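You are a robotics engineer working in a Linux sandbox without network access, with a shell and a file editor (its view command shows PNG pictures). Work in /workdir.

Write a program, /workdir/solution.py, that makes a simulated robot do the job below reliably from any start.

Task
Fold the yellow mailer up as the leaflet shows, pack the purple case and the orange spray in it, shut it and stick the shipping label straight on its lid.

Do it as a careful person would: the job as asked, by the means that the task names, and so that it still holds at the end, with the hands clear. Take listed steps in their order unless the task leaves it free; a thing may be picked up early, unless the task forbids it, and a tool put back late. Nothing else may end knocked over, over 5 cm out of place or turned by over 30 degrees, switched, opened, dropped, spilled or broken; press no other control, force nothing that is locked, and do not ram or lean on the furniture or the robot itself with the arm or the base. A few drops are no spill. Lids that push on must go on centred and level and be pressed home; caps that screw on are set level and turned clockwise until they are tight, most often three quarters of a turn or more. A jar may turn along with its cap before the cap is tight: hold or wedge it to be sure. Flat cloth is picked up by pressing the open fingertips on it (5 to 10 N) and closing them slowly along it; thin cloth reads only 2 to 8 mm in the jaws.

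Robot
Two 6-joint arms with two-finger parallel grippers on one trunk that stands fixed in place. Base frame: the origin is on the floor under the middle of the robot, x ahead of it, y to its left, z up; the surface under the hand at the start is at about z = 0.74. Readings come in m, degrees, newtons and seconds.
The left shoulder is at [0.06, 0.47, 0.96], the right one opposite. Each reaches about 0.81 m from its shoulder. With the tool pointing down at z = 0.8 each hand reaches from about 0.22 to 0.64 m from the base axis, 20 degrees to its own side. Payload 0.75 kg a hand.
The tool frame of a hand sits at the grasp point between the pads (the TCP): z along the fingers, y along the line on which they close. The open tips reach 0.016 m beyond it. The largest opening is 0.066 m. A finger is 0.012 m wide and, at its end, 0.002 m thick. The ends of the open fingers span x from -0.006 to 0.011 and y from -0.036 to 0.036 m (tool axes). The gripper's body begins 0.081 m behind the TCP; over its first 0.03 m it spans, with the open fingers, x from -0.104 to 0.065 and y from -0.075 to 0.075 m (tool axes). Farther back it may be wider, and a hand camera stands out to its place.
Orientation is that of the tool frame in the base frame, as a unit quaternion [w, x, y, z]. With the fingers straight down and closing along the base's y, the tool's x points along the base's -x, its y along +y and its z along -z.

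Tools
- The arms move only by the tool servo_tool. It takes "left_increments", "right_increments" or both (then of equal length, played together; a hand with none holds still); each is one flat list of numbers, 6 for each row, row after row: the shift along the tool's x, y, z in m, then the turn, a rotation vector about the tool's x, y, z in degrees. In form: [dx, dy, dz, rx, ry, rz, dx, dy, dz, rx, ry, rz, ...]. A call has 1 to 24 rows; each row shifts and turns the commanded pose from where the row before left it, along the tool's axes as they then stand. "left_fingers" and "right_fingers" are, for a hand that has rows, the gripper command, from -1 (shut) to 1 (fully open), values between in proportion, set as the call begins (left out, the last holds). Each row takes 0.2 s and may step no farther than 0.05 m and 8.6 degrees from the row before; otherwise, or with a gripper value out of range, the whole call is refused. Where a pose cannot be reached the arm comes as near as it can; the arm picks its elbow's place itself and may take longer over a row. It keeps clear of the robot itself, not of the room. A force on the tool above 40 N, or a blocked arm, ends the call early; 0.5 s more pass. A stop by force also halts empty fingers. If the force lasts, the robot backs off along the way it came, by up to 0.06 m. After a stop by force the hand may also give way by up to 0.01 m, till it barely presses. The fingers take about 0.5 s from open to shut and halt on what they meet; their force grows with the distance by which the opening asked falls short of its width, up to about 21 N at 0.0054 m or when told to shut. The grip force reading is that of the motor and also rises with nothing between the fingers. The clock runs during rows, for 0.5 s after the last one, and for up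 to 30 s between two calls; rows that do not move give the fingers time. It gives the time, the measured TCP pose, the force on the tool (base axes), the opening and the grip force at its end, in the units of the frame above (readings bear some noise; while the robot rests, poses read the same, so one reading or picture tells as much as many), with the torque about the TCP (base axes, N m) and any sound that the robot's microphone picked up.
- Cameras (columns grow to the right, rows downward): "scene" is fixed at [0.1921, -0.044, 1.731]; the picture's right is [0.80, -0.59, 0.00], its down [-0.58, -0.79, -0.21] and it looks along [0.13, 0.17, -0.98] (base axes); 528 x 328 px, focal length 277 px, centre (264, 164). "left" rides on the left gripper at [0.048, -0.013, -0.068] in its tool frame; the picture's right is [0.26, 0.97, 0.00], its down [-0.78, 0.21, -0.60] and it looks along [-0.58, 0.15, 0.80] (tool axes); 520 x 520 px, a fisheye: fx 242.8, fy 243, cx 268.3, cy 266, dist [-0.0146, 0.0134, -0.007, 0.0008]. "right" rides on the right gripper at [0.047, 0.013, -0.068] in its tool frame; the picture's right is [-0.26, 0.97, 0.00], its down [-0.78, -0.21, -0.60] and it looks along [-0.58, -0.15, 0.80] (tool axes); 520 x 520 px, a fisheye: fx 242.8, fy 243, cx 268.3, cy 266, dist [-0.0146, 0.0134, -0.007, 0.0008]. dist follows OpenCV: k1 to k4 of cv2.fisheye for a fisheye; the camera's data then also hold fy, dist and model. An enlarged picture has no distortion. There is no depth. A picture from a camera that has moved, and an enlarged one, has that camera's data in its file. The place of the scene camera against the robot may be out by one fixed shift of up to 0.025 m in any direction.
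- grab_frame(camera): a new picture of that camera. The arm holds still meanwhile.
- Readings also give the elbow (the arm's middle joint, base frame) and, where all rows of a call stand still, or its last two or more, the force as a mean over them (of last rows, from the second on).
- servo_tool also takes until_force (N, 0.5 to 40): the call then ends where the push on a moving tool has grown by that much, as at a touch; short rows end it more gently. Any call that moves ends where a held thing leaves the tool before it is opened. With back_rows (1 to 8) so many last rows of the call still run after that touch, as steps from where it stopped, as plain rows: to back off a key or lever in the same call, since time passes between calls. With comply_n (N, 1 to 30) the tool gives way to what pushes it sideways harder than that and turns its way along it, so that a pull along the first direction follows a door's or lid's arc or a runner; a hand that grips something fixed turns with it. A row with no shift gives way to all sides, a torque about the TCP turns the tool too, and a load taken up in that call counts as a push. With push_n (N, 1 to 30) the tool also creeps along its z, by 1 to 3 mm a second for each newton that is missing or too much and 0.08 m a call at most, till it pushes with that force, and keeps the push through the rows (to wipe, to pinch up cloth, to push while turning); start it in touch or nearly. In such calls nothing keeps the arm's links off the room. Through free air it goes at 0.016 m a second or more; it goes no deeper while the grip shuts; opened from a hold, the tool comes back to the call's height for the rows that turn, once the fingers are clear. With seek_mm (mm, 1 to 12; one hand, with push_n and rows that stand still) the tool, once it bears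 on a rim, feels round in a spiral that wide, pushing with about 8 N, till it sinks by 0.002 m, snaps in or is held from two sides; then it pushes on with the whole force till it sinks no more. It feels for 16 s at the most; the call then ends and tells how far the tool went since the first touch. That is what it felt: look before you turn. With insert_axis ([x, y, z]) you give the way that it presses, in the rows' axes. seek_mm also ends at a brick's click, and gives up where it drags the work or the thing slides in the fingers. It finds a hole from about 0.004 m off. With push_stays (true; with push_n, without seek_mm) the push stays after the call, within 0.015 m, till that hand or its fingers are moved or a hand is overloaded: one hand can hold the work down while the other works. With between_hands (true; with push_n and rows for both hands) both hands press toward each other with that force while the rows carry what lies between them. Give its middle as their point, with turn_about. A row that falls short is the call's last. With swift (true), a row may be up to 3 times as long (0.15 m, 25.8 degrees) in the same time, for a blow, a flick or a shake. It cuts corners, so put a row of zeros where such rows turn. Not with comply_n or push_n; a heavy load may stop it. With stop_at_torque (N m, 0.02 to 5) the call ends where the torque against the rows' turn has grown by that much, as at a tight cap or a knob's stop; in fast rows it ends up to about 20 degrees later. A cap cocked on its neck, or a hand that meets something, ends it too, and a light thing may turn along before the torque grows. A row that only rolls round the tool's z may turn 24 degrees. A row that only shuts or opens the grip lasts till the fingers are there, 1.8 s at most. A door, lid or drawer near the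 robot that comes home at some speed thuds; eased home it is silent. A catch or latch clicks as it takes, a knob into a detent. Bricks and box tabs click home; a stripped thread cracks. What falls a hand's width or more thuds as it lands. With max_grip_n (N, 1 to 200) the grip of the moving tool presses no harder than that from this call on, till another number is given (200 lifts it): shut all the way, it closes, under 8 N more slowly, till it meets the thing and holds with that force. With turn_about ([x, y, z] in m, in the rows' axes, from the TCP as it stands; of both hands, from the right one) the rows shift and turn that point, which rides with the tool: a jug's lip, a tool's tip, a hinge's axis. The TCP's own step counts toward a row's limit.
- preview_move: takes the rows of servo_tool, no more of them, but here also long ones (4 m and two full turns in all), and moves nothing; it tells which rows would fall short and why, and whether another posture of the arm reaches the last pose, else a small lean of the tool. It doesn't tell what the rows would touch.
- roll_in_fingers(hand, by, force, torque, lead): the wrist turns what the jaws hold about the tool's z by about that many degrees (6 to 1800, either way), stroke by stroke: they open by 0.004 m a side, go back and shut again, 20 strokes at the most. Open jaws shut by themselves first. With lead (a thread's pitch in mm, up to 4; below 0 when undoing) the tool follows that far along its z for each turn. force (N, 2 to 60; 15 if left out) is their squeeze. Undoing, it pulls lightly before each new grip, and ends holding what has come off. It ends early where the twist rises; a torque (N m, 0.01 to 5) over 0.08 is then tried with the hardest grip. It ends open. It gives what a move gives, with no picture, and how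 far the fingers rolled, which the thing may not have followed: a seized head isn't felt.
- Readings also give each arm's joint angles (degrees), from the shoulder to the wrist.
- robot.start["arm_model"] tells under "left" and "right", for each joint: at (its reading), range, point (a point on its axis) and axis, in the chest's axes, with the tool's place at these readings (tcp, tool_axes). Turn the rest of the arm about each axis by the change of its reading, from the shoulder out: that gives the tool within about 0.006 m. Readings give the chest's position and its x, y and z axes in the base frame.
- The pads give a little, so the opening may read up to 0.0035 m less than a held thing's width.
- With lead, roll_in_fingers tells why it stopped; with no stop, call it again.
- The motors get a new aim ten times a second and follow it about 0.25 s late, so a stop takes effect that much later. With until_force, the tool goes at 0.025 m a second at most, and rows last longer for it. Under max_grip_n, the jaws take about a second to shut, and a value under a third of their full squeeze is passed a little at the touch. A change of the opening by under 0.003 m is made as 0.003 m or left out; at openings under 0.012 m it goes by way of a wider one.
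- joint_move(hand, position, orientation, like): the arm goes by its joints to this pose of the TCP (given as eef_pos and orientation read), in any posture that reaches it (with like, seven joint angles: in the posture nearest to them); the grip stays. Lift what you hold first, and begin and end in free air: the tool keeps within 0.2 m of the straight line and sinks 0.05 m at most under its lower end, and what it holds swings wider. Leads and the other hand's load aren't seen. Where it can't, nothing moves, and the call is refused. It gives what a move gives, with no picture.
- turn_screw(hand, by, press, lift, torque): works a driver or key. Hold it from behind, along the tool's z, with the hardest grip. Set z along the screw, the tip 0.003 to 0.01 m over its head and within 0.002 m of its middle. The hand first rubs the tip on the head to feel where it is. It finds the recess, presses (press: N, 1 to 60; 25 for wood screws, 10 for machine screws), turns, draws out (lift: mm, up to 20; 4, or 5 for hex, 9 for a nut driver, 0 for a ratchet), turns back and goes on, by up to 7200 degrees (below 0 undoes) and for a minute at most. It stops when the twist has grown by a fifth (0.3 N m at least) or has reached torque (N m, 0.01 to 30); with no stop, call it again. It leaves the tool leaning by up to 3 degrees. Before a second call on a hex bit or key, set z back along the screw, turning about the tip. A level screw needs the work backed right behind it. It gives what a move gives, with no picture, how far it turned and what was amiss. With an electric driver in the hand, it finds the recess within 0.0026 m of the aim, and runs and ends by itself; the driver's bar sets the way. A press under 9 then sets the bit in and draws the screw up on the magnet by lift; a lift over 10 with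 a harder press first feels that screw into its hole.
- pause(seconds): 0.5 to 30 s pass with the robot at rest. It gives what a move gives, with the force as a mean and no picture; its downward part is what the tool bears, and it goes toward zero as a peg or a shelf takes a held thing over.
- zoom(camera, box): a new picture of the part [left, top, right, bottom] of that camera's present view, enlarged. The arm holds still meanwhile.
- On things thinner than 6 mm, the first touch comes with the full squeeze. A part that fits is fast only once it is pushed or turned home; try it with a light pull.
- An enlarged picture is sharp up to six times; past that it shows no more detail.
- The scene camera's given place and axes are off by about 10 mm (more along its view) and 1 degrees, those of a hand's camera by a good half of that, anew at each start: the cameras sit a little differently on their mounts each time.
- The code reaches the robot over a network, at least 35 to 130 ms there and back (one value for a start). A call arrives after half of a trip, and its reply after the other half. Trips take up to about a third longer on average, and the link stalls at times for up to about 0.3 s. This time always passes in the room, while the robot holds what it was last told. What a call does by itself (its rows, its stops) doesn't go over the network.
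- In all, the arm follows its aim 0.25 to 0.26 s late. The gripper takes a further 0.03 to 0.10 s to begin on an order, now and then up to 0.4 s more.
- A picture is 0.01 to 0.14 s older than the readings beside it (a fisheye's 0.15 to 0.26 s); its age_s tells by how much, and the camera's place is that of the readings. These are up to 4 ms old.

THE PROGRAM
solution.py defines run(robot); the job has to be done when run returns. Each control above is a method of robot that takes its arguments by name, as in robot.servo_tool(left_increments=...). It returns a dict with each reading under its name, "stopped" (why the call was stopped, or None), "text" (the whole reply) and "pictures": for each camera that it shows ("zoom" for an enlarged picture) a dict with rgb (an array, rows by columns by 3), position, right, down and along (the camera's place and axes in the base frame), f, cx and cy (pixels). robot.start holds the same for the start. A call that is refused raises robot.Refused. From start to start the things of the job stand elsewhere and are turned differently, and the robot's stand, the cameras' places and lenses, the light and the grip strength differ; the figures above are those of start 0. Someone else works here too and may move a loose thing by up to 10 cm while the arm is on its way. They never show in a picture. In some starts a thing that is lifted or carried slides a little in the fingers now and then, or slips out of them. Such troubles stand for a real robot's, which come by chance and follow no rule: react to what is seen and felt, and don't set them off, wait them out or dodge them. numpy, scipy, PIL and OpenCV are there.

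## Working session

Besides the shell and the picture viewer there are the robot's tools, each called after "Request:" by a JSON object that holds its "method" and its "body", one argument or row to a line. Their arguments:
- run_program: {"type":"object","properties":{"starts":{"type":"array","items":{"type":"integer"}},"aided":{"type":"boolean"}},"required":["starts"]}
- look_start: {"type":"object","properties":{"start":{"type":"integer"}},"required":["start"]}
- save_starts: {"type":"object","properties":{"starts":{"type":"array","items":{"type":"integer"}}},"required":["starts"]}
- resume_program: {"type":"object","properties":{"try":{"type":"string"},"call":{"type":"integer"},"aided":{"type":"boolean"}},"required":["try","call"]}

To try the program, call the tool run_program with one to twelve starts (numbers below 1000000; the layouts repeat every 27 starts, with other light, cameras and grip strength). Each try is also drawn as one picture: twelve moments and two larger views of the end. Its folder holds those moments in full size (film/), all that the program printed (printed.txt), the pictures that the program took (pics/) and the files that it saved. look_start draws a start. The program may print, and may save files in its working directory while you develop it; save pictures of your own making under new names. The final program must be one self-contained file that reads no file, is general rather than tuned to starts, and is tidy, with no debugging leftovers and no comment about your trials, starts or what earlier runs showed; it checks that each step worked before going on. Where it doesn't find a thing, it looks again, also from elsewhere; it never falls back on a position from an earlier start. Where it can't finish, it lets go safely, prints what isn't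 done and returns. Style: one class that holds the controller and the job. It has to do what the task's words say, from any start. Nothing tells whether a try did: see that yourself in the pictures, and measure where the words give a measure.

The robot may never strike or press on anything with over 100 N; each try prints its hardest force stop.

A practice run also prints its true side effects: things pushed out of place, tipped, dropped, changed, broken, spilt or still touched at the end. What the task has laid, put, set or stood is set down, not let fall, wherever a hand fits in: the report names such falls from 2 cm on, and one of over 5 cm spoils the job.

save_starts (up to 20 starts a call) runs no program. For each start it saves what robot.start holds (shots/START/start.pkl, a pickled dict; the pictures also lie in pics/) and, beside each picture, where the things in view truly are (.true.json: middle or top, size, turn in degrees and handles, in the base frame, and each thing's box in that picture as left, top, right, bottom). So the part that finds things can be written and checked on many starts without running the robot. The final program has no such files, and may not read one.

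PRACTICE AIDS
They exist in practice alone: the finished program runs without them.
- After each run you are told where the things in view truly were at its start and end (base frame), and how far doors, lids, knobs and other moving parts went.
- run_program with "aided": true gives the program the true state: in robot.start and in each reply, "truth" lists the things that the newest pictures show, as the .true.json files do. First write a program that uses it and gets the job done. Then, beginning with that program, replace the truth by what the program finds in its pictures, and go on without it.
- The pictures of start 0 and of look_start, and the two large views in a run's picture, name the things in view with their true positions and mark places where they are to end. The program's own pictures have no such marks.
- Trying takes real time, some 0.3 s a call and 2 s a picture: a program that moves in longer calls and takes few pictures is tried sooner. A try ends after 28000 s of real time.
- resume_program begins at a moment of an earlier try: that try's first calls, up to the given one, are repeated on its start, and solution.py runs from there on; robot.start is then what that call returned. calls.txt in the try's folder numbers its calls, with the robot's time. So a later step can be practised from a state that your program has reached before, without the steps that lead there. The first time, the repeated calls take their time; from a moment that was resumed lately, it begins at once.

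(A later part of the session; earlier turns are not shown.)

Request:
{"method": "run_program", "body": {
  "starts": [5400,5401,5402,5403,5404,5405,5406,5407,5408]
}}

```text
start 5400: the program ran to its end; ended at 986 s after 523 calls; force stops 0; side effects: none; picture: runs/100_start5400/film.png
truly, at the start (base frame, m): yellow mailer middle [0.3, 0.076, 0.749], turned -90.0 degrees; purple case middle [0.306, 0.376, 0.759], turned -174.0 degrees; yellow mailer inside top [0.304, 0.076, 0.751], turned -90.0 degrees; orange spray middle [0.539, 0.349, 0.765], turned -96.0 degrees; shipping label middle [0.41, -0.236, 0.823], turned -90.0 degrees; yellow mailer right outer wall middle [0.3, -0.044, 0.749], turned to 0.0 degrees (shut 90.0, open 0.0); yellow mailer right wall top middle [0.3, -0.079, 0.749], turned to -0.0 degrees (shut 90.0, open 0.0); yellow mailer right front ear middle [0.211, -0.035, 0.749], turned to -0.0 degrees (shut 90.0, open 0.0); yellow mailer right inner wall middle [0.3, -0.113, 0.749], turned to -0.0 degrees (shut 90.0, open 0.0); yellow mailer right back ear middle [0.389, -0.035, 0.749], turned to 0.0 degrees (shut 90.0, open 0.0); yellow mailer front wall middle [0.21, 0.076, 0.749], turned to 0.0 degrees (shut 90.0, open 0.0); yellow mailer left inner wall middle [0.3, 0.265, 0.749], turned to -0.0 degrees (shut 90.0, open 0.0); yellow mailer back wall middle [0.391, 0.076, 0.749], turned to -0.0 degrees (shut 90.0, open 0.0); packing board middle [0.392, 0.076, 0.744], turned -90.0 degrees; yellow mailer left wall top middle [0.3, 0.231, 0.749], turned to -0.0 degrees (shut 90.0, open 0.0); yellow mailer right lid wing middle [0.48, -0.024, 0.749], turned to 0.0 degrees (shut 90.0, open 0.0)
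truly, at the end (base frame, m): yellow mailer inside top [0.393, 0.081, 0.751], turned -90.0 degrees; shipping label middle [0.39, 0.059, 0.812], turned -89.0 degrees; yellow mailer right wall top middle [0.389, -0.004, 0.813], turned to 85.0 degrees (shut 90.0, open 0.0); yellow mailer left wall top middle [0.389, 0.166, 0.813], turned to 90.3 degrees (shut 90.0, open 0.0); yellow mailer right lid wing middle [0.39, 0.006, 0.787], turned to 95.2 degrees (shut 90.0, open 0.0); yellow mailer right outer wall middle [0.389, -0.008, 0.781], turned to 89.6 degrees (shut 90.0, open 0.0); yellow mailer right inner wall middle [0.389, -0.001, 0.782], turned to 94.3 degrees (shut 90.0, open 0.0); yellow mailer left outer wall middle [0.389, 0.169, 0.781], turned to 89.6 degrees (shut 90.0, open 0.0); yellow mailer left lid wing middle [0.39, 0.156, 0.787], turned to 95.0 degrees (shut 90.0, open 0.0); yellow mailer left inner wall middle [0.389, 0.162, 0.781], turned to 89.1 degrees (shut 90.0, open 0.0); yellow mailer lid middle [0.39, 0.081, 0.81], turned to 91.5 degrees (shut 90.0, open 0.0); yellow mailer front wall middle [0.33, 0.081, 0.781], turned to 89.4 degrees (shut 90.0, open 0.0); yellow mailer tuck flap middle [0.333, 0.081, 0.78], turned to 88.1 degrees (shut 90.0, open 0.0); yellow mailer back wall middle [0.447, 0.081, 0.781], turned to 90.8 degrees (shut 90.0, open 0.0); packing board middle [0.393, 0.076, 0.744], turned -90.0 degrees; label feeder middle [0.455, -0.236, 0.785], turned -90.0 degrees
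truly, parts that move: yellow mailer right outer wall turns from 90 (shut) to 0 (open) degrees: 0 at the start, -0.1 to 90.5 on the way, 89.6 at the end; yellow mailer right wall top turns from 90 (shut) to 0 (open) degrees: -0 at the start, -0 to 99.7 on the way, 85 at the end; yellow mailer right front ear turns from 90 (shut) to 0 (open) degrees: -0 at the start, -69.3 to 140.5 on the way, 89.5 at the end; yellow mailer right inner wall turns from 90 (shut) to 0 (open) degrees: -0 at the start, -0 to 108.9 on the way, 94.3 at the end; yellow mailer right back ear turns from 90 (shut) to 0 (open) degrees: 0 at the start, -22 to 148.3 on the way, 89.5 at the end; yellow mailer front wall turns from 90 (shut) to 0 (open) degrees: 0 at the start, 0 to 159.8 on the way, 89.4 at the end; yellow mailer left inner wall turns from 90 (shut) to 0 (open) degrees: -0 at the start, -0 to 111.3 on the way, 89.1 at the end; yellow mailer back wall turns from 90 (shut) to 0 (open) degrees: -0 at the start, -0 to 145.7 on the way, 90.8 at the end
The mailer is folded, packed, shut and labelled.

start 5401: the program ran to its end; ended at 979 s after 530 calls; force stops 0; side effects: none; picture: runs/100_start5401/film.png
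truly, at the start (base frame, m): yellow mailer middle [0.3, 0.076, 0.749], turned -90.0 degrees; purple case middle [0.345, 0.369, 0.759], turned 180.0 degrees; yellow mailer inside top [0.304, 0.076, 0.751], turned -90.0 degrees; orange spray middle [0.531, 0.421, 0.765], turned 62.0 degrees; shipping label middle [0.41, -0.236, 0.823], turned -90.0 degrees; yellow mailer right outer wall middle [0.3, -0.044, 0.749], turned to 0.0 degrees (shut 90.0, open 0.0); yellow mailer right wall top middle [0.3, -0.079, 0.749], turned to -0.0 degrees (shut 90.0, open 0.0); yellow mailer right front ear middle [0.211, -0.035, 0.749], turned to -0.0 degrees (shut 90.0, open 0.0); yellow mailer right inner wall middle [0.3, -0.113, 0.749], turned to -0.0 degrees (shut 90.0, open 0.0); yellow mailer right back ear middle [0.389, -0.035, 0.749], turned to 0.0 degrees (shut 90.0, open 0.0); yellow mailer front wall middle [0.21, 0.076, 0.749], turned to 0.0 degrees (shut 90.0, open 0.0); yellow mailer back wall middle [0.391, 0.076, 0.749], turned to -0.0 degrees (shut 90.0, open 0.0); packing board middle [0.392, 0.076, 0.744], turned -90.0 degrees; yellow mailer left inner wall middle [0.3, 0.265, 0.749], turned to -0.0 degrees (shut 90.0, open 0.0); yellow mailer right lid wing middle [0.48, -0.024, 0.749], turned to 0.0 degrees (shut 90.0, open 0.0); yellow mailer left wall top middle [0.3, 0.231, 0.749], turned to -0.0 degrees (shut 90.0, open 0.0)
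truly, at the end (base frame, m): yellow mailer inside top [0.393, 0.091, 0.751], turned -85.0 degrees; shipping label middle [0.391, 0.069, 0.812], turned -85.0 degrees; yellow mailer right wall top middle [0.397, 0.006, 0.813], turned to 88.8 degrees (shut 90.0, open 0.0); yellow mailer left wall top middle [0.381, 0.175, 0.813], turned to 88.3 degrees (shut 90.0, open 0.0); yellow mailer right lid wing middle [0.397, 0.016, 0.787], turned to 94.5 degrees (shut 90.0, open 0.0); yellow mailer right outer wall middle [0.398, 0.002, 0.781], turned to 89.6 degrees (shut 90.0, open 0.0); yellow mailer right inner wall middle [0.397, 0.009, 0.782], turned to 90.5 degrees (shut 90.0, open 0.0); yellow mailer left outer wall middle [0.381, 0.179, 0.781], turned to 89.6 degrees (shut 90.0, open 0.0); yellow mailer left lid wing middle [0.383, 0.165, 0.787], turned to 94.7 degrees (shut 90.0, open 0.0); yellow mailer left inner wall middle [0.381, 0.171, 0.782], turned to 91.0 degrees (shut 90.0, open 0.0); yellow mailer lid middle [0.39, 0.091, 0.81], turned to 91.5 degrees (shut 90.0, open 0.0); yellow mailer front wall middle [0.33, 0.085, 0.781], turned to 89.5 degrees (shut 90.0, open 0.0); yellow mailer tuck flap middle [0.333, 0.085, 0.78], turned to 88.1 degrees (shut 90.0, open 0.0); packing board middle [0.393, 0.076, 0.744], turned -90.0 degrees; yellow mailer back wall middle [0.447, 0.096, 0.781], turned to 90.8 degrees (shut 90.0, open 0.0); label feeder middle [0.454, -0.236, 0.785], turned -90.0 degrees
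truly, parts that move: yellow mailer right outer wall turns from 90 (shut) to 0 (open) degrees: 0 at the start, -0.1 to 90.5 on the way, 89.6 at the end; yellow mailer right wall top turns from 90 (shut) to 0 (open) degrees: -0 at the start, -0 to 99.7 on the way, 88.8 at the end; yellow mailer right front ear turns from 90 (shut) to 0 (open) degrees: -0 at the start, -68.3 to 144.8 on the way, 89.5 at the end; yellow mailer right inner wall turns from 90 (shut) to 0 (open) degrees: -0 at the start, -0 to 109.1 on the way, 90.5 at the end; yellow mailer right back ear turns from 90 (shut) to 0 (open) degrees: 0 at the start, -23.9 to 145 on the way, 89.5 at the end; yellow mailer front wall turns from 90 (shut) to 0 (open) degrees: 0 at the start, 0 to 159.5 on the way, 89.5 at the end; yellow mailer back wall turns from 90 (shut) to 0 (open) degrees: -0 at the start, -0 to 146.3 on the way, 90.8 at the end; yellow mailer left inner wall turns from 90 (shut) to 0 (open) degrees: -0 at the start, -0 to 110 on the way, 91 at the end
The mailer is folded, packed, shut and labelled.

start 5402: the program ran to its end; ended at 703 s after 366 calls; force stops 0; side effects: none; picture: runs/100_start5402/film.png
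truly, at the start (base frame, m): yellow mailer middle [0.3, 0.076, 0.749], turned -90.0 degrees; purple case middle [0.307, 0.372, 0.759], turned -17.0 degrees; yellow mailer inside top [0.304, 0.076, 0.751], turned -90.0 degrees; orange spray middle [0.541, 0.451, 0.765], turned -10.0 degrees; shipping label middle [0.41, -0.236, 0.823], turned -90.0 degrees; yellow mailer right back ear middle [0.389, -0.035, 0.749], turned to 0.0 degrees (shut 90.0, open 0.0); yellow mailer right outer wall middle [0.3, -0.044, 0.749], turned to 0.0 degrees (shut 90.0, open 0.0); yellow mailer right wall top middle [0.3, -0.079, 0.749], turned to -0.0 degrees (shut 90.0, open 0.0); yellow mailer right inner wall middle [0.3, -0.113, 0.749], turned to -0.0 degrees (shut 90.0, open 0.0); yellow mailer back wall middle [0.391, 0.076, 0.749], turned to -0.0 degrees (shut 90.0, open 0.0); packing board middle [0.392, 0.076, 0.744], turned -90.0 degrees; yellow mailer right lid wing middle [0.48, -0.024, 0.749], turned to 0.0 degrees (shut 90.0, open 0.0); yellow mailer right front ear middle [0.211, -0.035, 0.749], turned to -0.0 degrees (shut 90.0, open 0.0); yellow mailer lid middle [0.479, 0.076, 0.749], turned to 0.0 degrees (shut 90.0, open 0.0); yellow mailer front wall middle [0.21, 0.076, 0.749], turned to 0.0 degrees (shut 90.0, open 0.0); label feeder middle [0.453, -0.236, 0.785], turned -90.0 degrees
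truly, at the end (base frame, m): yellow mailer middle [0.405, 0.097, 0.749], turned -100.0 degrees; purple case middle [0.308, 0.372, 0.759], turned -17.0 degrees; yellow mailer inside top [0.409, 0.096, 0.751], turned -100.0 degrees; orange spray middle [0.542, 0.451, 0.765], turned -10.0 degrees; shipping label middle [0.411, -0.236, 0.823], turned -90.0 degrees; yellow mailer left inner wall middle [0.433, 0.259, 0.801], turned to -1.4 degrees (shut 90.0, open 0.0); yellow mailer right lid wing middle [0.505, -0.022, 0.851], turned to 0.4 degrees (shut 90.0, open 0.0); yellow mailer left wall top middle [0.43, 0.245, 0.77], turned to 50.1 degrees (shut 90.0, open 0.0); yellow mailer left lid wing middle [0.539, 0.176, 0.851], turned to -0.0 degrees (shut 90.0, open 0.0); yellow mailer left front ear middle [0.386, 0.189, 0.781], turned to 83.5 degrees (shut 90.0, open 0.0); yellow mailer right inner wall middle [0.374, -0.09, 0.75], turned to -0.1 degrees (shut 90.0, open 0.0); yellow mailer left back ear middle [0.462, 0.176, 0.786], turned to 82.7 degrees (shut 90.0, open 0.0); yellow mailer left outer wall middle [0.425, 0.214, 0.758], turned to 15.9 degrees (shut 90.0, open 0.0); yellow mailer right back ear middle [0.454, -0.024, 0.778], turned to -1.0 degrees (shut 90.0, open 0.0); yellow mailer right wall top middle [0.379, -0.056, 0.75], turned to 0.5 degrees (shut 90.0, open 0.0); yellow mailer right front ear middle [0.322, -0.002, 0.779], turned to -11.0 degrees (shut 90.0, open 0.0)
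truly, parts that move: yellow mailer right back ear turns from 90 (shut) to 0 (open) degrees: 0 at the start, -20.3 to 3.2 on the way, -1 at the end; yellow mailer right outer wall turns from 90 (shut) to 0 (open) degrees: 0 at the start, -0.1 to 1.2 on the way, 0.1 at the end; yellow mailer right wall top turns from 90 (shut) to 0 (open) degrees: -0 at the start, -0 to 0.8 on the way, 0.5 at the end; yellow mailer right inner wall turns from 90 (shut) to 0 (open) degrees: -0 at the start, -0.1 to -0 on the way, -0.1 at the end; yellow mailer back wall turns from 90 (shut) to 0 (open) degrees: -0 at the start, -0 to 145 on the way, 72.8 at the end; yellow mailer right lid wing turns from 90 (shut) to 0 (open) degrees: 0 at the start, -4.7 to 0.4 on the way, 0.4 at the end; yellow mailer right front ear turns from 90 (shut) to 0 (open) degrees: -0 at the start, -68.5 to 0.7 on the way, -11 at the end; yellow mailer lid turns from 90 (shut) to 0 (open) degrees: 0 at the start, -53.7 to 10 on the way, -27.8 at the end
Trouble in 'close left side': the left inner wall does not go down.
Trouble in 'close left side': the left inner wall does not go down.
Trouble in 'close left side': the left inner wall does not go down.
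Not done: close left side, fold right ears, close right side, set tray, pack case, pack spray, fold tuck, fold left wing, fold right wing, shut lid, stick label

start 5403: the program ran to its end; ended at 980 s after 528 calls; force stops 0; side effects: none; picture: runs/100_start5403/film.png
truly, at the start (base frame, m): yellow mailer middle [0.3, 0.126, 0.749], turned -90.0 degrees; purple case middle [0.412, 0.466, 0.759], turned -26.0 degrees; yellow mailer inside top [0.304, 0.126, 0.751], turned -90.0 degrees; orange spray middle [0.546, 0.51, 0.765], turned -14.0 degrees; shipping label middle [0.41, -0.186, 0.823], turned -90.0 degrees; yellow mailer right outer wall middle [0.3, 0.006, 0.749], turned to 0.0 degrees (shut 90.0, open 0.0); yellow mailer right wall top middle [0.3, -0.029, 0.749], turned to -0.0 degrees (shut 90.0, open 0.0); yellow mailer right front ear middle [0.211, 0.015, 0.749], turned to -0.0 degrees (shut 90.0, open 0.0); yellow mailer right back ear middle [0.389, 0.015, 0.749], turned to 0.0 degrees (shut 90.0, open 0.0); yellow mailer right inner wall middle [0.3, -0.063, 0.749], turned to -0.0 degrees (shut 90.0, open 0.0); yellow mailer front wall middle [0.21, 0.126, 0.749], turned to 0.0 degrees (shut 90.0, open 0.0); yellow mailer back wall middle [0.391, 0.126, 0.749], turned to -0.0 degrees (shut 90.0, open 0.0); packing board middle [0.392, 0.126, 0.744], turned -90.0 degrees; yellow mailer right lid wing middle [0.48, 0.026, 0.749], turned to 0.0 degrees (shut 90.0, open 0.0); yellow mailer left outer wall middle [0.3, 0.246, 0.749], turned to 0.0 degrees (shut 90.0, open 0.0); yellow mailer lid middle [0.479, 0.126, 0.749], turned to 0.0 degrees (shut 90.0, open 0.0)
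truly, at the end (base frame, m): yellow mailer inside top [0.405, 0.091, 0.751], turned -88.0 degrees; shipping label middle [0.401, 0.07, 0.812], turned -88.0 degrees; yellow mailer right wall top middle [0.404, 0.006, 0.813], turned to 90.0 degrees (shut 90.0, open 0.0); yellow mailer left wall top middle [0.398, 0.176, 0.813], turned to 85.2 degrees (shut 90.0, open 0.0); yellow mailer right lid wing middle [0.405, 0.017, 0.787], turned to 96.1 degrees (shut 90.0, open 0.0); yellow mailer right outer wall middle [0.404, 0.003, 0.781], turned to 89.6 degrees (shut 90.0, open 0.0); yellow mailer right inner wall middle [0.404, 0.01, 0.781], turned to 89.3 degrees (shut 90.0, open 0.0); yellow mailer left outer wall middle [0.398, 0.18, 0.781], turned to 89.6 degrees (shut 90.0, open 0.0); yellow mailer left lid wing middle [0.399, 0.166, 0.787], turned to 95.4 degrees (shut 90.0, open 0.0); yellow mailer left inner wall middle [0.398, 0.173, 0.782], turned to 94.1 degrees (shut 90.0, open 0.0); yellow mailer lid middle [0.402, 0.091, 0.81], turned to 91.5 degrees (shut 90.0, open 0.0); yellow mailer front wall middle [0.342, 0.089, 0.781], turned to 89.5 degrees (shut 90.0, open 0.0); yellow mailer tuck flap middle [0.345, 0.089, 0.78], turned to 88.1 degrees (shut 90.0, open 0.0); label feeder middle [0.455, -0.186, 0.785], turned -90.0 degrees; yellow mailer back wall middle [0.459, 0.093, 0.781], turned to 90.8 degrees (shut 90.0, open 0.0); packing board middle [0.394, 0.126, 0.744], turned -90.0 degrees
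truly, parts that move: yellow mailer right outer wall turns from 90 (shut) to 0 (open) degrees: 0 at the start, -0.1 to 90.4 on the way, 89.6 at the end; yellow mailer right wall top turns from 90 (shut) to 0 (open) degrees: -0 at the start, -0 to 99.6 on the way, 90 at the end; yellow mailer right front ear turns from 90 (shut) to 0 (open) degrees: -0 at the start, -71.2 to 143.3 on the way, 89.5 at the end; yellow mailer right back ear turns from 90 (shut) to 0 (open) degrees: 0 at the start, -25.4 to 146.9 on the way, 89.5 at the end; yellow mailer right inner wall turns from 90 (shut) to 0 (open) degrees: -0 at the start, -0 to 110.3 on the way, 89.3 at the end; yellow mailer front wall turns from 90 (shut) to 0 (open) degrees: 0 at the start, 0 to 160.4 on the way, 89.5 at the end; yellow mailer back wall turns from 90 (shut) to 0 (open) degrees: -0 at the start, -0 to 146.8 on the way, 90.8 at the end; yellow mailer right lid wing turns from 90 (shut) to 0 (open) degrees: 0 at the start, -3.5 to 161.7 on the way, 96.1 at the end
The mailer is folded, packed, shut and labelled.

start 5404: the program ran to its end; ended at 1038 s after 548 calls; force stops 0; side effects: none; picture: runs/100_start5404/film.png
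truly, at the start (base frame, m): yellow mailer middle [0.3, 0.076, 0.749], turned -90.0 degrees; purple case middle [0.411, 0.387, 0.759], turned 146.0 degrees; yellow mailer inside top [0.304, 0.076, 0.751], turned -90.0 degrees; orange spray middle [0.527, 0.39, 0.765], turned -176.0 degrees; shipping label middle [0.41, -0.236, 0.823], turned -90.0 degrees; yellow mailer right outer wall middle [0.3, -0.044, 0.749], turned to 0.0 degrees (shut 90.0, open 0.0); yellow mailer right wall top middle [0.3, -0.079, 0.749], turned to -0.0 degrees (shut 90.0, open 0.0); yellow mailer right front ear middle [0.211, -0.035, 0.749], turned to -0.0 degrees (shut 90.0, open 0.0); yellow mailer right inner wall middle [0.3, -0.113, 0.749], turned to -0.0 degrees (shut 90.0, open 0.0); yellow mailer right back ear middle [0.389, -0.035, 0.749], turned to 0.0 degrees (shut 90.0, open 0.0); yellow mailer front wall middle [0.21, 0.076, 0.749], turned to 0.0 degrees (shut 90.0, open 0.0); yellow mailer back wall middle [0.391, 0.076, 0.749], turned to -0.0 degrees (shut 90.0, open 0.0); packing board middle [0.392, 0.076, 0.744], turned -90.0 degrees; yellow mailer left inner wall middle [0.3, 0.265, 0.749], turned to -0.0 degrees (shut 90.0, open 0.0); yellow mailer left wall top middle [0.3, 0.231, 0.749], turned to -0.0 degrees (shut 90.0, open 0.0); yellow mailer left back ear middle [0.389, 0.187, 0.749], turned to 0.0 degrees (shut 90.0, open 0.0)
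truly, at the end (base frame, m): yellow mailer inside top [0.398, 0.081, 0.751], turned -88.0 degrees; shipping label middle [0.396, 0.06, 0.812], turned -88.0 degrees; yellow mailer right wall top middle [0.396, -0.004, 0.813], turned to 90.2 degrees (shut 90.0, open 0.0); yellow mailer left wall top middle [0.391, 0.166, 0.813], turned to 87.9 degrees (shut 90.0, open 0.0); yellow mailer right lid wing middle [0.397, 0.006, 0.787], turned to 95.1 degrees (shut 90.0, open 0.0); yellow mailer right outer wall middle [0.396, -0.007, 0.781], turned to 89.6 degrees (shut 90.0, open 0.0); yellow mailer right inner wall middle [0.396, 0.0, 0.781], turned to 89.2 degrees (shut 90.0, open 0.0); yellow mailer left outer wall middle [0.391, 0.17, 0.781], turned to 89.6 degrees (shut 90.0, open 0.0); yellow mailer left lid wing middle [0.392, 0.156, 0.787], turned to 95.7 degrees (shut 90.0, open 0.0); yellow mailer left inner wall middle [0.391, 0.162, 0.782], turned to 91.4 degrees (shut 90.0, open 0.0); yellow mailer lid middle [0.394, 0.081, 0.81], turned to 91.5 degrees (shut 90.0, open 0.0); yellow mailer front wall middle [0.334, 0.079, 0.781], turned to 89.6 degrees (shut 90.0, open 0.0); yellow mailer tuck flap middle [0.337, 0.079, 0.78], turned to 88.1 degrees (shut 90.0, open 0.0); yellow mailer back wall middle [0.452, 0.083, 0.781], turned to 90.8 degrees (shut 90.0, open 0.0); packing board middle [0.393, 0.076, 0.744], turned -90.0 degrees; label feeder middle [0.455, -0.236, 0.785], turned -90.0 degrees
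truly, parts that move: yellow mailer right outer wall turns from 90 (shut) to 0 (open) degrees: 0 at the start, -0.1 to 90.5 on the way, 89.6 at the end; yellow mailer right wall top turns from 90 (shut) to 0 (open) degrees: -0 at the start, -0 to 99.7 on the way, 90.2 at the end; yellow mailer right front ear turns from 90 (shut) to 0 (open) degrees: -0 at the start, -67 to 142.8 on the way, 89.5 at the end; yellow mailer right inner wall turns from 90 (shut) to 0 (open) degrees: -0 at the start, -0 to 109.1 on the way, 89.2 at the end; yellow mailer right back ear turns from 90 (shut) to 0 (open) degrees: 0 at the start, -22.7 to 146.7 on the way, 89.5 at the end; yellow mailer front wall turns from 90 (shut) to 0 (open) degrees: 0 at the start, 0 to 159.1 on the way, 89.6 at the end; yellow mailer back wall turns from 90 (shut) to 0 (open) degrees: -0 at the start, -0 to 146 on the way, 90.8 at the end; yellow mailer left inner wall turns from 90 (shut) to 0 (open) degrees: -0 at the start, -0 to 110 on the way, 91.4 at the end
The mailer is folded, packed, shut and labelled.

start 5405: the program ran to its end; ended at 967 s after 527 calls; force stops 0; side effects: none; picture: runs/100_start5405/film.png
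truly, at the start (base frame, m): yellow mailer middle [0.3, 0.126, 0.749], turned -90.0 degrees; purple case middle [0.414, 0.505, 0.759], turned 116.0 degrees; yellow mailer inside top [0.304, 0.126, 0.751], turned -90.0 degrees; orange spray middle [0.539, 0.399, 0.765], turned -96.0 degrees; shipping label middle [0.41, -0.186, 0.823], turned -90.0 degrees; yellow mailer right outer wall middle [0.3, 0.006, 0.749], turned to 0.0 degrees (shut 90.0, open 0.0); yellow mailer right wall top middle [0.3, -0.029, 0.749], turned to -0.0 degrees (shut 90.0, open 0.0); yellow mailer right front ear middle [0.211, 0.015, 0.749], turned to -0.0 degrees (shut 90.0, open 0.0); yellow mailer right inner wall middle [0.3, -0.063, 0.749], turned to -0.0 degrees (shut 90.0, open 0.0); yellow mailer right back ear middle [0.389, 0.015, 0.749], turned to 0.0 degrees (shut 90.0, open 0.0); yellow mailer front wall middle [0.21, 0.126, 0.749], turned to 0.0 degrees (shut 90.0, open 0.0); yellow mailer back wall middle [0.391, 0.126, 0.749], turned to -0.0 degrees (shut 90.0, open 0.0); packing board middle [0.392, 0.126, 0.744], turned -90.0 degrees; yellow mailer left inner wall middle [0.3, 0.315, 0.749], turned to -0.0 degrees (shut 90.0, open 0.0); yellow mailer left wall top middle [0.3, 0.281, 0.749], turned to -0.0 degrees (shut 90.0, open 0.0); yellow mailer right lid wing middle [0.48, 0.026, 0.749], turned to 0.0 degrees (shut 90.0, open 0.0)
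truly, at the end (base frame, m): yellow mailer inside top [0.405, 0.087, 0.751], turned -89.0 degrees; shipping label middle [0.403, 0.067, 0.812], turned -89.0 degrees; yellow mailer right wall top middle [0.402, 0.001, 0.813], turned to 80.8 degrees (shut 90.0, open 0.0); yellow mailer left wall top middle [0.401, 0.172, 0.812], turned to 90.4 degrees (shut 90.0, open 0.0); yellow mailer right lid wing middle [0.403, 0.012, 0.787], turned to 94.8 degrees (shut 90.0, open 0.0); yellow mailer right outer wall middle [0.402, -0.002, 0.781], turned to 89.6 degrees (shut 90.0, open 0.0); yellow mailer right inner wall middle [0.402, 0.005, 0.783], turned to 98.5 degrees (shut 90.0, open 0.0); yellow mailer left outer wall middle [0.401, 0.175, 0.781], turned to 89.6 degrees (shut 90.0, open 0.0); yellow mailer left lid wing middle [0.402, 0.162, 0.787], turned to 94.0 degrees (shut 90.0, open 0.0); yellow mailer left inner wall middle [0.401, 0.168, 0.781], turned to 88.9 degrees (shut 90.0, open 0.0); yellow mailer lid middle [0.402, 0.087, 0.81], turned to 91.5 degrees (shut 90.0, open 0.0); yellow mailer front wall middle [0.342, 0.086, 0.781], turned to 89.5 degrees (shut 90.0, open 0.0); yellow mailer tuck flap middle [0.345, 0.086, 0.78], turned to 88.1 degrees (shut 90.0, open 0.0); label feeder middle [0.454, -0.186, 0.785], turned -90.0 degrees; yellow mailer back wall middle [0.46, 0.087, 0.781], turned to 90.8 degrees (shut 90.0, open 0.0); packing board middle [0.393, 0.126, 0.744], turned -90.0 degrees
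truly, parts that move: yellow mailer right outer wall turns from 90 (shut) to 0 (open) degrees: 0 at the start, -0.1 to 90.5 on the way, 89.6 at the end; yellow mailer right wall top turns from 90 (shut) to 0 (open) degrees: -0 at the start, -0 to 99.7 on the way, 80.8 at the end; yellow mailer right front ear turns from 90 (shut) to 0 (open) degrees: -0 at the start, -62.1 to 140.4 on the way, 89.5 at the end; yellow mailer right inner wall turns from 90 (shut) to 0 (open) degrees: -0 at the start, -0 to 110.7 on the way, 98.5 at the end; yellow mailer right back ear turns from 90 (shut) to 0 (open) degrees: 0 at the start, -24.7 to 142.5 on the way, 89.5 at the end; yellow mailer front wall turns from 90 (shut) to 0 (open) degrees: 0 at the start, 0 to 157.6 on the way, 89.5 at the end; yellow mailer back wall turns from 90 (shut) to 0 (open) degrees: -0 at the start, -0 to 146.7 on the way, 90.8 at the end; yellow mailer left inner wall turns from 90 (shut) to 0 (open) degrees: -0 at the start, -0 to 111.4 on the way, 88.9 at the end
The mailer is folded, packed, shut and labelled.

start 5406: the program ran to its end; ended at 972 s after 525 calls; force stops 0; side effects: none; picture: runs/100_start5406/film.png
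truly, at the start (base frame, m): yellow mailer middle [0.3, 0.126, 0.749], turned -90.0 degrees; purple case middle [0.486, 0.502, 0.759], turned 137.0 degrees; yellow mailer inside top [0.304, 0.126, 0.751], turned -90.0 degrees; orange spray middle [0.539, 0.398, 0.765], turned -96.0 degrees; shipping label middle [0.41, -0.186, 0.823], turned -90.0 degrees; yellow mailer right outer wall middle [0.3, 0.006, 0.749], turned to 0.0 degrees (shut 90.0, open 0.0); yellow mailer right wall top middle [0.3, -0.029, 0.749], turned to -0.0 degrees (shut 90.0, open 0.0); yellow mailer right front ear middle [0.211, 0.015, 0.749], turned to -0.0 degrees (shut 90.0, open 0.0); yellow mailer right inner wall middle [0.3, -0.063, 0.749], turned to -0.0 degrees (shut 90.0, open 0.0); yellow mailer right back ear middle [0.389, 0.015, 0.749], turned to 0.0 degrees (shut 90.0, open 0.0); yellow mailer front wall middle [0.21, 0.126, 0.749], turned to 0.0 degrees (shut 90.0, open 0.0); yellow mailer back wall middle [0.391, 0.126, 0.749], turned to -0.0 degrees (shut 90.0, open 0.0); packing board middle [0.392, 0.126, 0.744], turned -90.0 degrees; yellow mailer right lid wing middle [0.48, 0.026, 0.749], turned to 0.0 degrees (shut 90.0, open 0.0); yellow mailer left outer wall middle [0.3, 0.246, 0.749], turned to 0.0 degrees (shut 90.0, open 0.0); yellow mailer left front ear middle [0.211, 0.237, 0.749], turned to -0.0 degrees (shut 90.0, open 0.0)
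truly, at the end (base frame, m): yellow mailer inside top [0.398, 0.097, 0.751], turned -93.0 degrees; shipping label middle [0.394, 0.078, 0.812], turned -93.0 degrees; yellow mailer right wall top middle [0.39, 0.012, 0.813], turned to 81.2 degrees (shut 90.0, open 0.0); yellow mailer left wall top middle [0.399, 0.183, 0.812], turned to 93.6 degrees (shut 90.0, open 0.0); yellow mailer right lid wing middle [0.391, 0.023, 0.787], turned to 94.8 degrees (shut 90.0, open 0.0); yellow mailer right outer wall middle [0.39, 0.009, 0.781], turned to 89.6 degrees (shut 90.0, open 0.0); yellow mailer right inner wall middle [0.39, 0.016, 0.783], turned to 98.1 degrees (shut 90.0, open 0.0); yellow mailer left outer wall middle [0.399, 0.186, 0.781], turned to 89.6 degrees (shut 90.0, open 0.0); yellow mailer left lid wing middle [0.399, 0.172, 0.787], turned to 94.8 degrees (shut 90.0, open 0.0); yellow mailer left inner wall middle [0.399, 0.179, 0.781], turned to 85.7 degrees (shut 90.0, open 0.0); yellow mailer lid middle [0.395, 0.097, 0.81], turned to 91.5 degrees (shut 90.0, open 0.0); yellow mailer front wall middle [0.335, 0.101, 0.781], turned to 89.4 degrees (shut 90.0, open 0.0); yellow mailer tuck flap middle [0.338, 0.1, 0.78], turned to 88.1 degrees (shut 90.0, open 0.0); label feeder middle [0.454, -0.186, 0.785], turned -90.0 degrees; yellow mailer back wall middle [0.453, 0.094, 0.781], turned to 90.8 degrees (shut 90.0, open 0.0); packing board middle [0.393, 0.126, 0.744], turned -90.0 degrees
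truly, parts that move: yellow mailer right outer wall turns from 90 (shut) to 0 (open) degrees: 0 at the start, -0.1 to 90.4 on the way, 89.6 at the end; yellow mailer right wall top turns from 90 (shut) to 0 (open) degrees: -0 at the start, -0 to 99.7 on the way, 81.2 at the end; yellow mailer right front ear turns from 90 (shut) to 0 (open) degrees: -0 at the start, -68.6 to 137.8 on the way, 89.5 at the end; yellow mailer right inner wall turns from 90 (shut) to 0 (open) degrees: -0 at the start, -0.1 to 109.3 on the way, 98.1 at the end; yellow mailer right back ear turns from 90 (shut) to 0 (open) degrees: 0 at the start, -24.3 to 145.1 on the way, 89.5 at the end; yellow mailer front wall turns from 90 (shut) to 0 (open) degrees: 0 at the start, 0 to 159.6 on the way, 89.4 at the end; yellow mailer back wall turns from 90 (shut) to 0 (open) degrees: -0 at the start, -0 to 146.5 on the way, 90.8 at the end; yellow mailer right lid wing turns from 90 (shut) to 0 (open) degrees: 0 at the start, -1.6 to 159.5 on the way, 94.8 at the end
The mailer is folded, packed, shut and labelled.

start 5407: the program ran to its end; ended at 980 s after 525 calls; force stops 0; side effects: none; picture: runs/100_start5407/film.png
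truly, at the start (base frame, m): yellow mailer middle [0.3, 0.076, 0.749], turned -90.0 degrees; purple case middle [0.36, 0.369, 0.759], turned 19.0 degrees; yellow mailer inside top [0.304, 0.076, 0.751], turned -90.0 degrees; orange spray middle [0.539, 0.349, 0.765], turned -96.0 degrees; shipping label middle [0.41, -0.236, 0.823], turned -90.0 degrees; yellow mailer right outer wall middle [0.3, -0.044, 0.749], turned to 0.0 degrees (shut 90.0, open 0.0); yellow mailer right wall top middle [0.3, -0.079, 0.749], turned to -0.0 degrees (shut 90.0, open 0.0); yellow mailer right inner wall middle [0.3, -0.113, 0.749], turned to -0.0 degrees (shut 90.0, open 0.0); yellow mailer right front ear middle [0.211, -0.035, 0.749], turned to -0.0 degrees (shut 90.0, open 0.0); yellow mailer right back ear middle [0.389, -0.035, 0.749], turned to 0.0 degrees (shut 90.0, open 0.0); yellow mailer left inner wall middle [0.3, 0.265, 0.749], turned to -0.0 degrees (shut 90.0, open 0.0); yellow mailer left back ear middle [0.389, 0.187, 0.749], turned to 0.0 degrees (shut 90.0, open 0.0); yellow mailer left wall top middle [0.3, 0.231, 0.749], turned to -0.0 degrees (shut 90.0, open 0.0); yellow mailer left lid wing middle [0.48, 0.177, 0.749], turned to 0.0 degrees (shut 90.0, open 0.0); yellow mailer front wall middle [0.21, 0.076, 0.749], turned to 0.0 degrees (shut 90.0, open 0.0); yellow mailer back wall middle [0.391, 0.076, 0.749], turned to -0.0 degrees (shut 90.0, open 0.0)
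truly, at the end (base frame, m): yellow mailer inside top [0.396, 0.092, 0.751], turned -88.0 degrees; shipping label middle [0.395, 0.073, 0.812], turned -88.0 degrees; yellow mailer right wall top middle [0.395, 0.007, 0.813], turned to 81.6 degrees (shut 90.0, open 0.0); yellow mailer left wall top middle [0.39, 0.177, 0.813], turned to 88.0 degrees (shut 90.0, open 0.0); yellow mailer right lid wing middle [0.395, 0.018, 0.787], turned to 96.3 degrees (shut 90.0, open 0.0); yellow mailer right outer wall middle [0.395, 0.004, 0.781], turned to 89.6 degrees (shut 90.0, open 0.0); yellow mailer right inner wall middle [0.395, 0.011, 0.782], turned to 97.7 degrees (shut 90.0, open 0.0); yellow mailer left outer wall middle [0.39, 0.18, 0.781], turned to 89.6 degrees (shut 90.0, open 0.0); yellow mailer left lid wing middle [0.391, 0.167, 0.787], turned to 95.9 degrees (shut 90.0, open 0.0); yellow mailer left inner wall middle [0.39, 0.173, 0.782], turned to 91.3 degrees (shut 90.0, open 0.0); yellow mailer lid middle [0.393, 0.092, 0.81], turned to 91.5 degrees (shut 90.0, open 0.0); yellow mailer front wall middle [0.333, 0.09, 0.781], turned to 89.6 degrees (shut 90.0, open 0.0); yellow mailer tuck flap middle [0.336, 0.09, 0.78], turned to 88.1 degrees (shut 90.0, open 0.0); packing board middle [0.393, 0.076, 0.744], turned -90.0 degrees; yellow mailer back wall middle [0.451, 0.094, 0.781], turned to 90.8 degrees (shut 90.0, open 0.0); label feeder middle [0.455, -0.236, 0.785], turned -90.0 degrees
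truly, parts that move: yellow mailer right outer wall turns from 90 (shut) to 0 (open) degrees: 0 at the start, -0.1 to 90.5 on the way, 89.6 at the end; yellow mailer right wall top turns from 90 (shut) to 0 (open) degrees: -0 at the start, -0 to 99.6 on the way, 81.6 at the end; yellow mailer right inner wall turns from 90 (shut) to 0 (open) degrees: -0 at the start, -0 to 108.4 on the way, 97.7 at the end; yellow mailer right front ear turns from 90 (shut) to 0 (open) degrees: -0 at the start, -69 to 140.7 on the way, 89.5 at the end; yellow mailer right back ear turns from 90 (shut) to 0 (open) degrees: 0 at the start, -22 to 145.3 on the way, 89.5 at the end; yellow mailer left inner wall turns from 90 (shut) to 0 (open) degrees: -0 at the start, -0 to 110.3 on the way, 91.3 at the end; yellow mailer left back ear turns from 90 (shut) to 0 (open) degrees: 0 at the start, -22 to 140.1 on the way, 89.5 at the end; yellow mailer left wall top turns from 90 (shut) to 0 (open) degrees: -0 at the start, -0 to 99.7 on the way, 88 at the end
The mailer is folded, packed, shut and labelled.

start 5408: the program ran to its end; ended at 973 s after 526 calls; force stops 0; side effects: none; picture: runs/100_start5408/film.png
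truly, at the start (base frame, m): yellow mailer middle [0.3, 0.176, 0.749], turned -90.0 degrees; purple case middle [0.331, 0.505, 0.759], turned 106.0 degrees; yellow mailer inside top [0.304, 0.176, 0.751], turned -90.0 degrees; orange spray middle [0.537, 0.471, 0.765], turned 31.0 degrees; shipping label middle [0.41, -0.136, 0.823], turned -90.0 degrees; yellow mailer right outer wall middle [0.3, 0.056, 0.749], turned to 0.0 degrees (shut 90.0, open 0.0); yellow mailer right wall top middle [0.3, 0.021, 0.749], turned to -0.0 degrees (shut 90.0, open 0.0); yellow mailer right inner wall middle [0.3, -0.013, 0.749], turned to -0.0 degrees (shut 90.0, open 0.0); yellow mailer right front ear middle [0.211, 0.065, 0.749], turned to -0.0 degrees (shut 90.0, open 0.0); yellow mailer right back ear middle [0.389, 0.065, 0.749], turned to 0.0 degrees (shut 90.0, open 0.0); yellow mailer front wall middle [0.21, 0.176, 0.749], turned to 0.0 degrees (shut 90.0, open 0.0); yellow mailer back wall middle [0.391, 0.176, 0.749], turned to -0.0 degrees (shut 90.0, open 0.0); packing board middle [0.392, 0.176, 0.744], turned -90.0 degrees; yellow mailer left inner wall middle [0.3, 0.365, 0.749], turned to -0.0 degrees (shut 90.0, open 0.0); yellow mailer right lid wing middle [0.48, 0.076, 0.749], turned to 0.0 degrees (shut 90.0, open 0.0); yellow mailer left wall top middle [0.3, 0.331, 0.749], turned to -0.0 degrees (shut 90.0, open 0.0)
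truly, at the end (base frame, m): yellow mailer inside top [0.401, 0.102, 0.751], turned -87.0 degrees; shipping label middle [0.399, 0.083, 0.812], turned -88.0 degrees; yellow mailer right wall top middle [0.401, 0.017, 0.812], turned to 92.3 degrees (shut 90.0, open 0.0); yellow mailer left wall top middle [0.393, 0.187, 0.813], turned to 88.4 degrees (shut 90.0, open 0.0); yellow mailer right lid wing middle [0.401, 0.028, 0.787], turned to 96.0 degrees (shut 90.0, open 0.0); yellow mailer right outer wall middle [0.401, 0.014, 0.781], turned to 89.6 degrees (shut 90.0, open 0.0); yellow mailer right inner wall middle [0.401, 0.021, 0.781], turned to 87.1 degrees (shut 90.0, open 0.0); yellow mailer left outer wall middle [0.393, 0.19, 0.781], turned to 89.6 degrees (shut 90.0, open 0.0); yellow mailer left lid wing middle [0.395, 0.177, 0.787], turned to 95.6 degrees (shut 90.0, open 0.0); yellow mailer left inner wall middle [0.393, 0.183, 0.782], turned to 91.0 degrees (shut 90.0, open 0.0); yellow mailer lid middle [0.398, 0.102, 0.81], turned to 91.5 degrees (shut 90.0, open 0.0); yellow mailer front wall middle [0.338, 0.099, 0.781], turned to 89.6 degrees (shut 90.0, open 0.0); yellow mailer tuck flap middle [0.341, 0.099, 0.78], turned to 88.1 degrees (shut 90.0, open 0.0); label feeder middle [0.455, -0.137, 0.785], turned -90.0 degrees; packing board middle [0.393, 0.175, 0.744], turned -90.0 degrees; yellow mailer back wall middle [0.456, 0.105, 0.781], turned to 90.8 degrees (shut 90.0, open 0.0)
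truly, parts that move: yellow mailer right outer wall turns from 90 (shut) to 0 (open) degrees: 0 at the start, -0.1 to 90.5 on the way, 89.6 at the end; yellow mailer right wall top turns from 90 (shut) to 0 (open) degrees: -0 at the start, -0 to 99.6 on the way, 92.3 at the end; yellow mailer right inner wall turns from 90 (shut) to 0 (open) degrees: -0 at the start, -0 to 109.4 on the way, 87.1 at the end; yellow mailer right front ear turns from 90 (shut) to 0 (open) degrees: -0 at the start, -71.4 to 141.4 on the way, 89.5 at the end; yellow mailer right back ear turns from 90 (shut) to 0 (open) degrees: 0 at the start, -33 to 147 on the way, 89.5 at the end; yellow mailer front wall turns from 90 (shut) to 0 (open) degrees: 0 at the start, 0 to 160.5 on the way, 89.6 at the end; yellow mailer back wall turns from 90 (shut) to 0 (open) degrees: -0 at the start, -0 to 149.3 on the way, 90.8 at the end; yellow mailer left inner wall turns from 90 (shut) to 0 (open) degrees: -0 at the start, -0 to 113 on the way, 91 at the end
The mailer is folded, packed, shut and labelled.
```

```bash
cd /workdir; sed -n '/def side_axes/,/def carry_tray/p' solution.py; python3 - <<'E'
import glob,cv2,numpy as np
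d='/workdir/runs/100_start5402'
Z=sorted(glob.glob(d+'/pics/*_zoom.png')); print([z.split('/')[-1][:3] for z in Z])
Z=Z[-12:]
ims=[]
for f in Z:
    im=cv2.resize(cv2.imread(f),(330,300),interpolation=cv2.INTER_AREA); cv2.putText(im,f.split('/')[-1],(3,16),0,.5,(255,255,255),2); ims.append(im)
cv2.imwrite('tmp/m.png',np.vstack([np.hstack(ims[i:i+4]) for i in range(0,len(ims),4)]))
E
```

```text
    def side_axes(side, dip):
        """Jaws that straddle a side wall."""
        return ry(-15 if side == RIGHT else 0) @ aim(-side * 90, dip, side * 90)

    def under_flap(self, side, angle, dip, overlap=24, gap=0, lift=0):
        """Shut fingers under the free end of a side flap that stands at an angle."""
        y = 88 + 134 * cos(angle) - overlap * cos(dip) + (13 + gap) * sin(dip)
        z = 1.5 + 134 * sin(angle) - overlap * sin(dip) - (13 + gap) * cos(dip)
        return self.at((-4, side * y, z + lift), self.side_axes(side, dip))

    def bend_over(self, side):
        """Bend the upright flap over the ears, opening the jaws round it."""
        def bend(angle, opening=0):
            radius = np.interp(angle, [0, 90], [38, 42])
            y, z = max(53, 86 - radius * sin(angle) + 3 * cos(angle)), 66 + radius * cos(angle) + 3 * sin(angle)
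            return self.straddle(side, y, z, np.interp(angle, [0, 50], [62, 70]), opening / 2)

        self.move(side, *map(bend, (10, 20, 30, 40)), step=15)
        for opening in (16, 32, 48):
            self.move(side, bend(40, opening), opening=opening)
        self.belief[[FOLD[side, name] for name in ("outer", "top", "inner")]] = CURL
        self.move(side, *[bend(angle, 48) for angle in (50, 60, 70, 80, 90)], step=15)

    def take_curl(self, side):
        """Straddle a flap that has been bent over before, and push it upright with the outer finger."""
        def pose(angle, opening=66, short=0):
            axes = self.side_axes(side, np.interp(angle, [50, 90], [48, 70]))
            spot = [-4, side * 88, 1.5] + rx(side * (angle - 90)) @ [0, side * 7, 50]
            return self.at(spot - short * axes[:, 2], axes, -side * opening / 2)

        first = self.fold((side, "outer"))
        self.travel(side, pose(first - 8, short=90), opening=66, roll=side * 150)
        self.move(side, pose(first - 8), step=12, free=True)
        self.move(side, *map(pose, np.linspace(first, 90, 6)))
        self.move(side, pose(90, 48), opening=48)

    def straddle(self, side, y, z, dip, pad=0):
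        """The pose with one finger on each side of a side wall."""
        return self.at((-4, side * y, z), self.side_axes(side, dip), side * pad)

    def push_in(self, side):
        """Push the inner wall down into the tray; gives whether it went, and comes back up if not."""
        for depth in np.linspace(0, 3, 7):
            y, z, dip = blend(depth, range(4), [98, 94, 92, 92], [48, 41, 35, 28], [72, 76, 80, 84])
            self.move(side, self.straddle(side, y, z, dip, -24), step=4)
            if self.pose(side)[0][2] - self.aimed(side)[0][2] > 7.5:
                self.move(side, self.straddle(side, 98, 53, 70, -24), step=4)
                return False
        return True

    def pinch_side(self, side):
        """Pinch the inner wall to the outer wall."""
        self.clicks = 0
        for opening, *spot in ((33, 73, 23, 87), (21, 79, 18, 91), (0, 82, 14, 92)):
            self.move(side, self.straddle(side, *spot), step=4)
            self.grip(side, opening)
            if opening:
                self.grip(side, opening + 3)

    def rock_side(self, side):
        """Rock the pinched wall while bearing down on it, till its tabs click home."""
        def height():
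            return self.in_mailer(self.pose(side)[0])[2]

        for _ in range(3):
            for dip in (80, 96) * 4:
                if self.clicks or height() < 7:
                    break
                self.move(side, self.straddle(side, 89.5 - self.opening(side) / 2, height() - 9, dip), step=3, swivel=2)
            self.move(side, self.straddle(side, 85, height() - 1, 90), swivel=2)
            if self.clicks:
                self.locked.add(side)
                self.belief[[FOLD[side, name] for name in ("outer", "top", "inner", "front ear", "back ear")]] = 90
                return
            self.grip(side, 16)
            self.move(side, self.straddle(side, 82, 24, 90), step=5)
            self.grip(side, 0)
        raise RuntimeError(f"the {NAME[side]} side wall did not lock")

    def raise_left_flap(self):
        """Get the shut fingers under the left flap and bring it upright."""
        def under(angle):
            dip, overlap = np.interp(angle, [30, 90], [38, 62]), np.interp(angle, [25, 45], [14, 24])
            return self.under_flap(LEFT, angle, dip, overlap)

        first = self.fold((LEFT, "outer"))
        self.travel(LEFT, self.at((-4, 245, 75), self.side_axes(LEFT, 40)), opening=0, roll=150)
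        self.move(LEFT, self.under_flap(LEFT, first, 38, -4, 2), self.under_flap(LEFT, first, 38, 14, 2), free=True)
        self.move(LEFT, *map(under, np.linspace(first, 92, 9)), step=15)

    def close_left_side(self):
        """Roll the left flap over the ears and lock it; the right hand holds the floor, then the back wall."""
        if LEFT in self.locked:
            return
        at, holder = self.at, aim(86, 60)
        self.move(RIGHT, at((-12, -70, 90), holder), at((-12, -61, 22), holder), opening=16, free=True)
        self.move(RIGHT, at((-12, -61, -4), holder), step=5)
        if self.fold((LEFT, "top")) > 25:
            self.take_curl(LEFT)
        else:
            self.raise_left_flap()
            self.bend_over(LEFT)
        self.move(RIGHT, at((-12, -70, 90), holder))
        self.hold_wall("back", 90)
        for angle in (90, 87, 84):   # a back wall that leans in catches the inner wall's edge
            self.move(RIGHT, self.right_ear("back", angle, -2))
            if self.push_in(LEFT):
                break
        else:
            raise RuntimeError("the left inner wall does not go down")
        self.move(RIGHT, self.right_ear("back", 93, -2))
        self.pinch_side(LEFT)
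        self.rock_side(LEFT)
        self.leave_wall()

    def carry_tray(self):
['070', '077', '089', '112', '120', '133', '142', '164', '173', '192', '214', '219', '236', '252', '258', '271', '319', '367']
```

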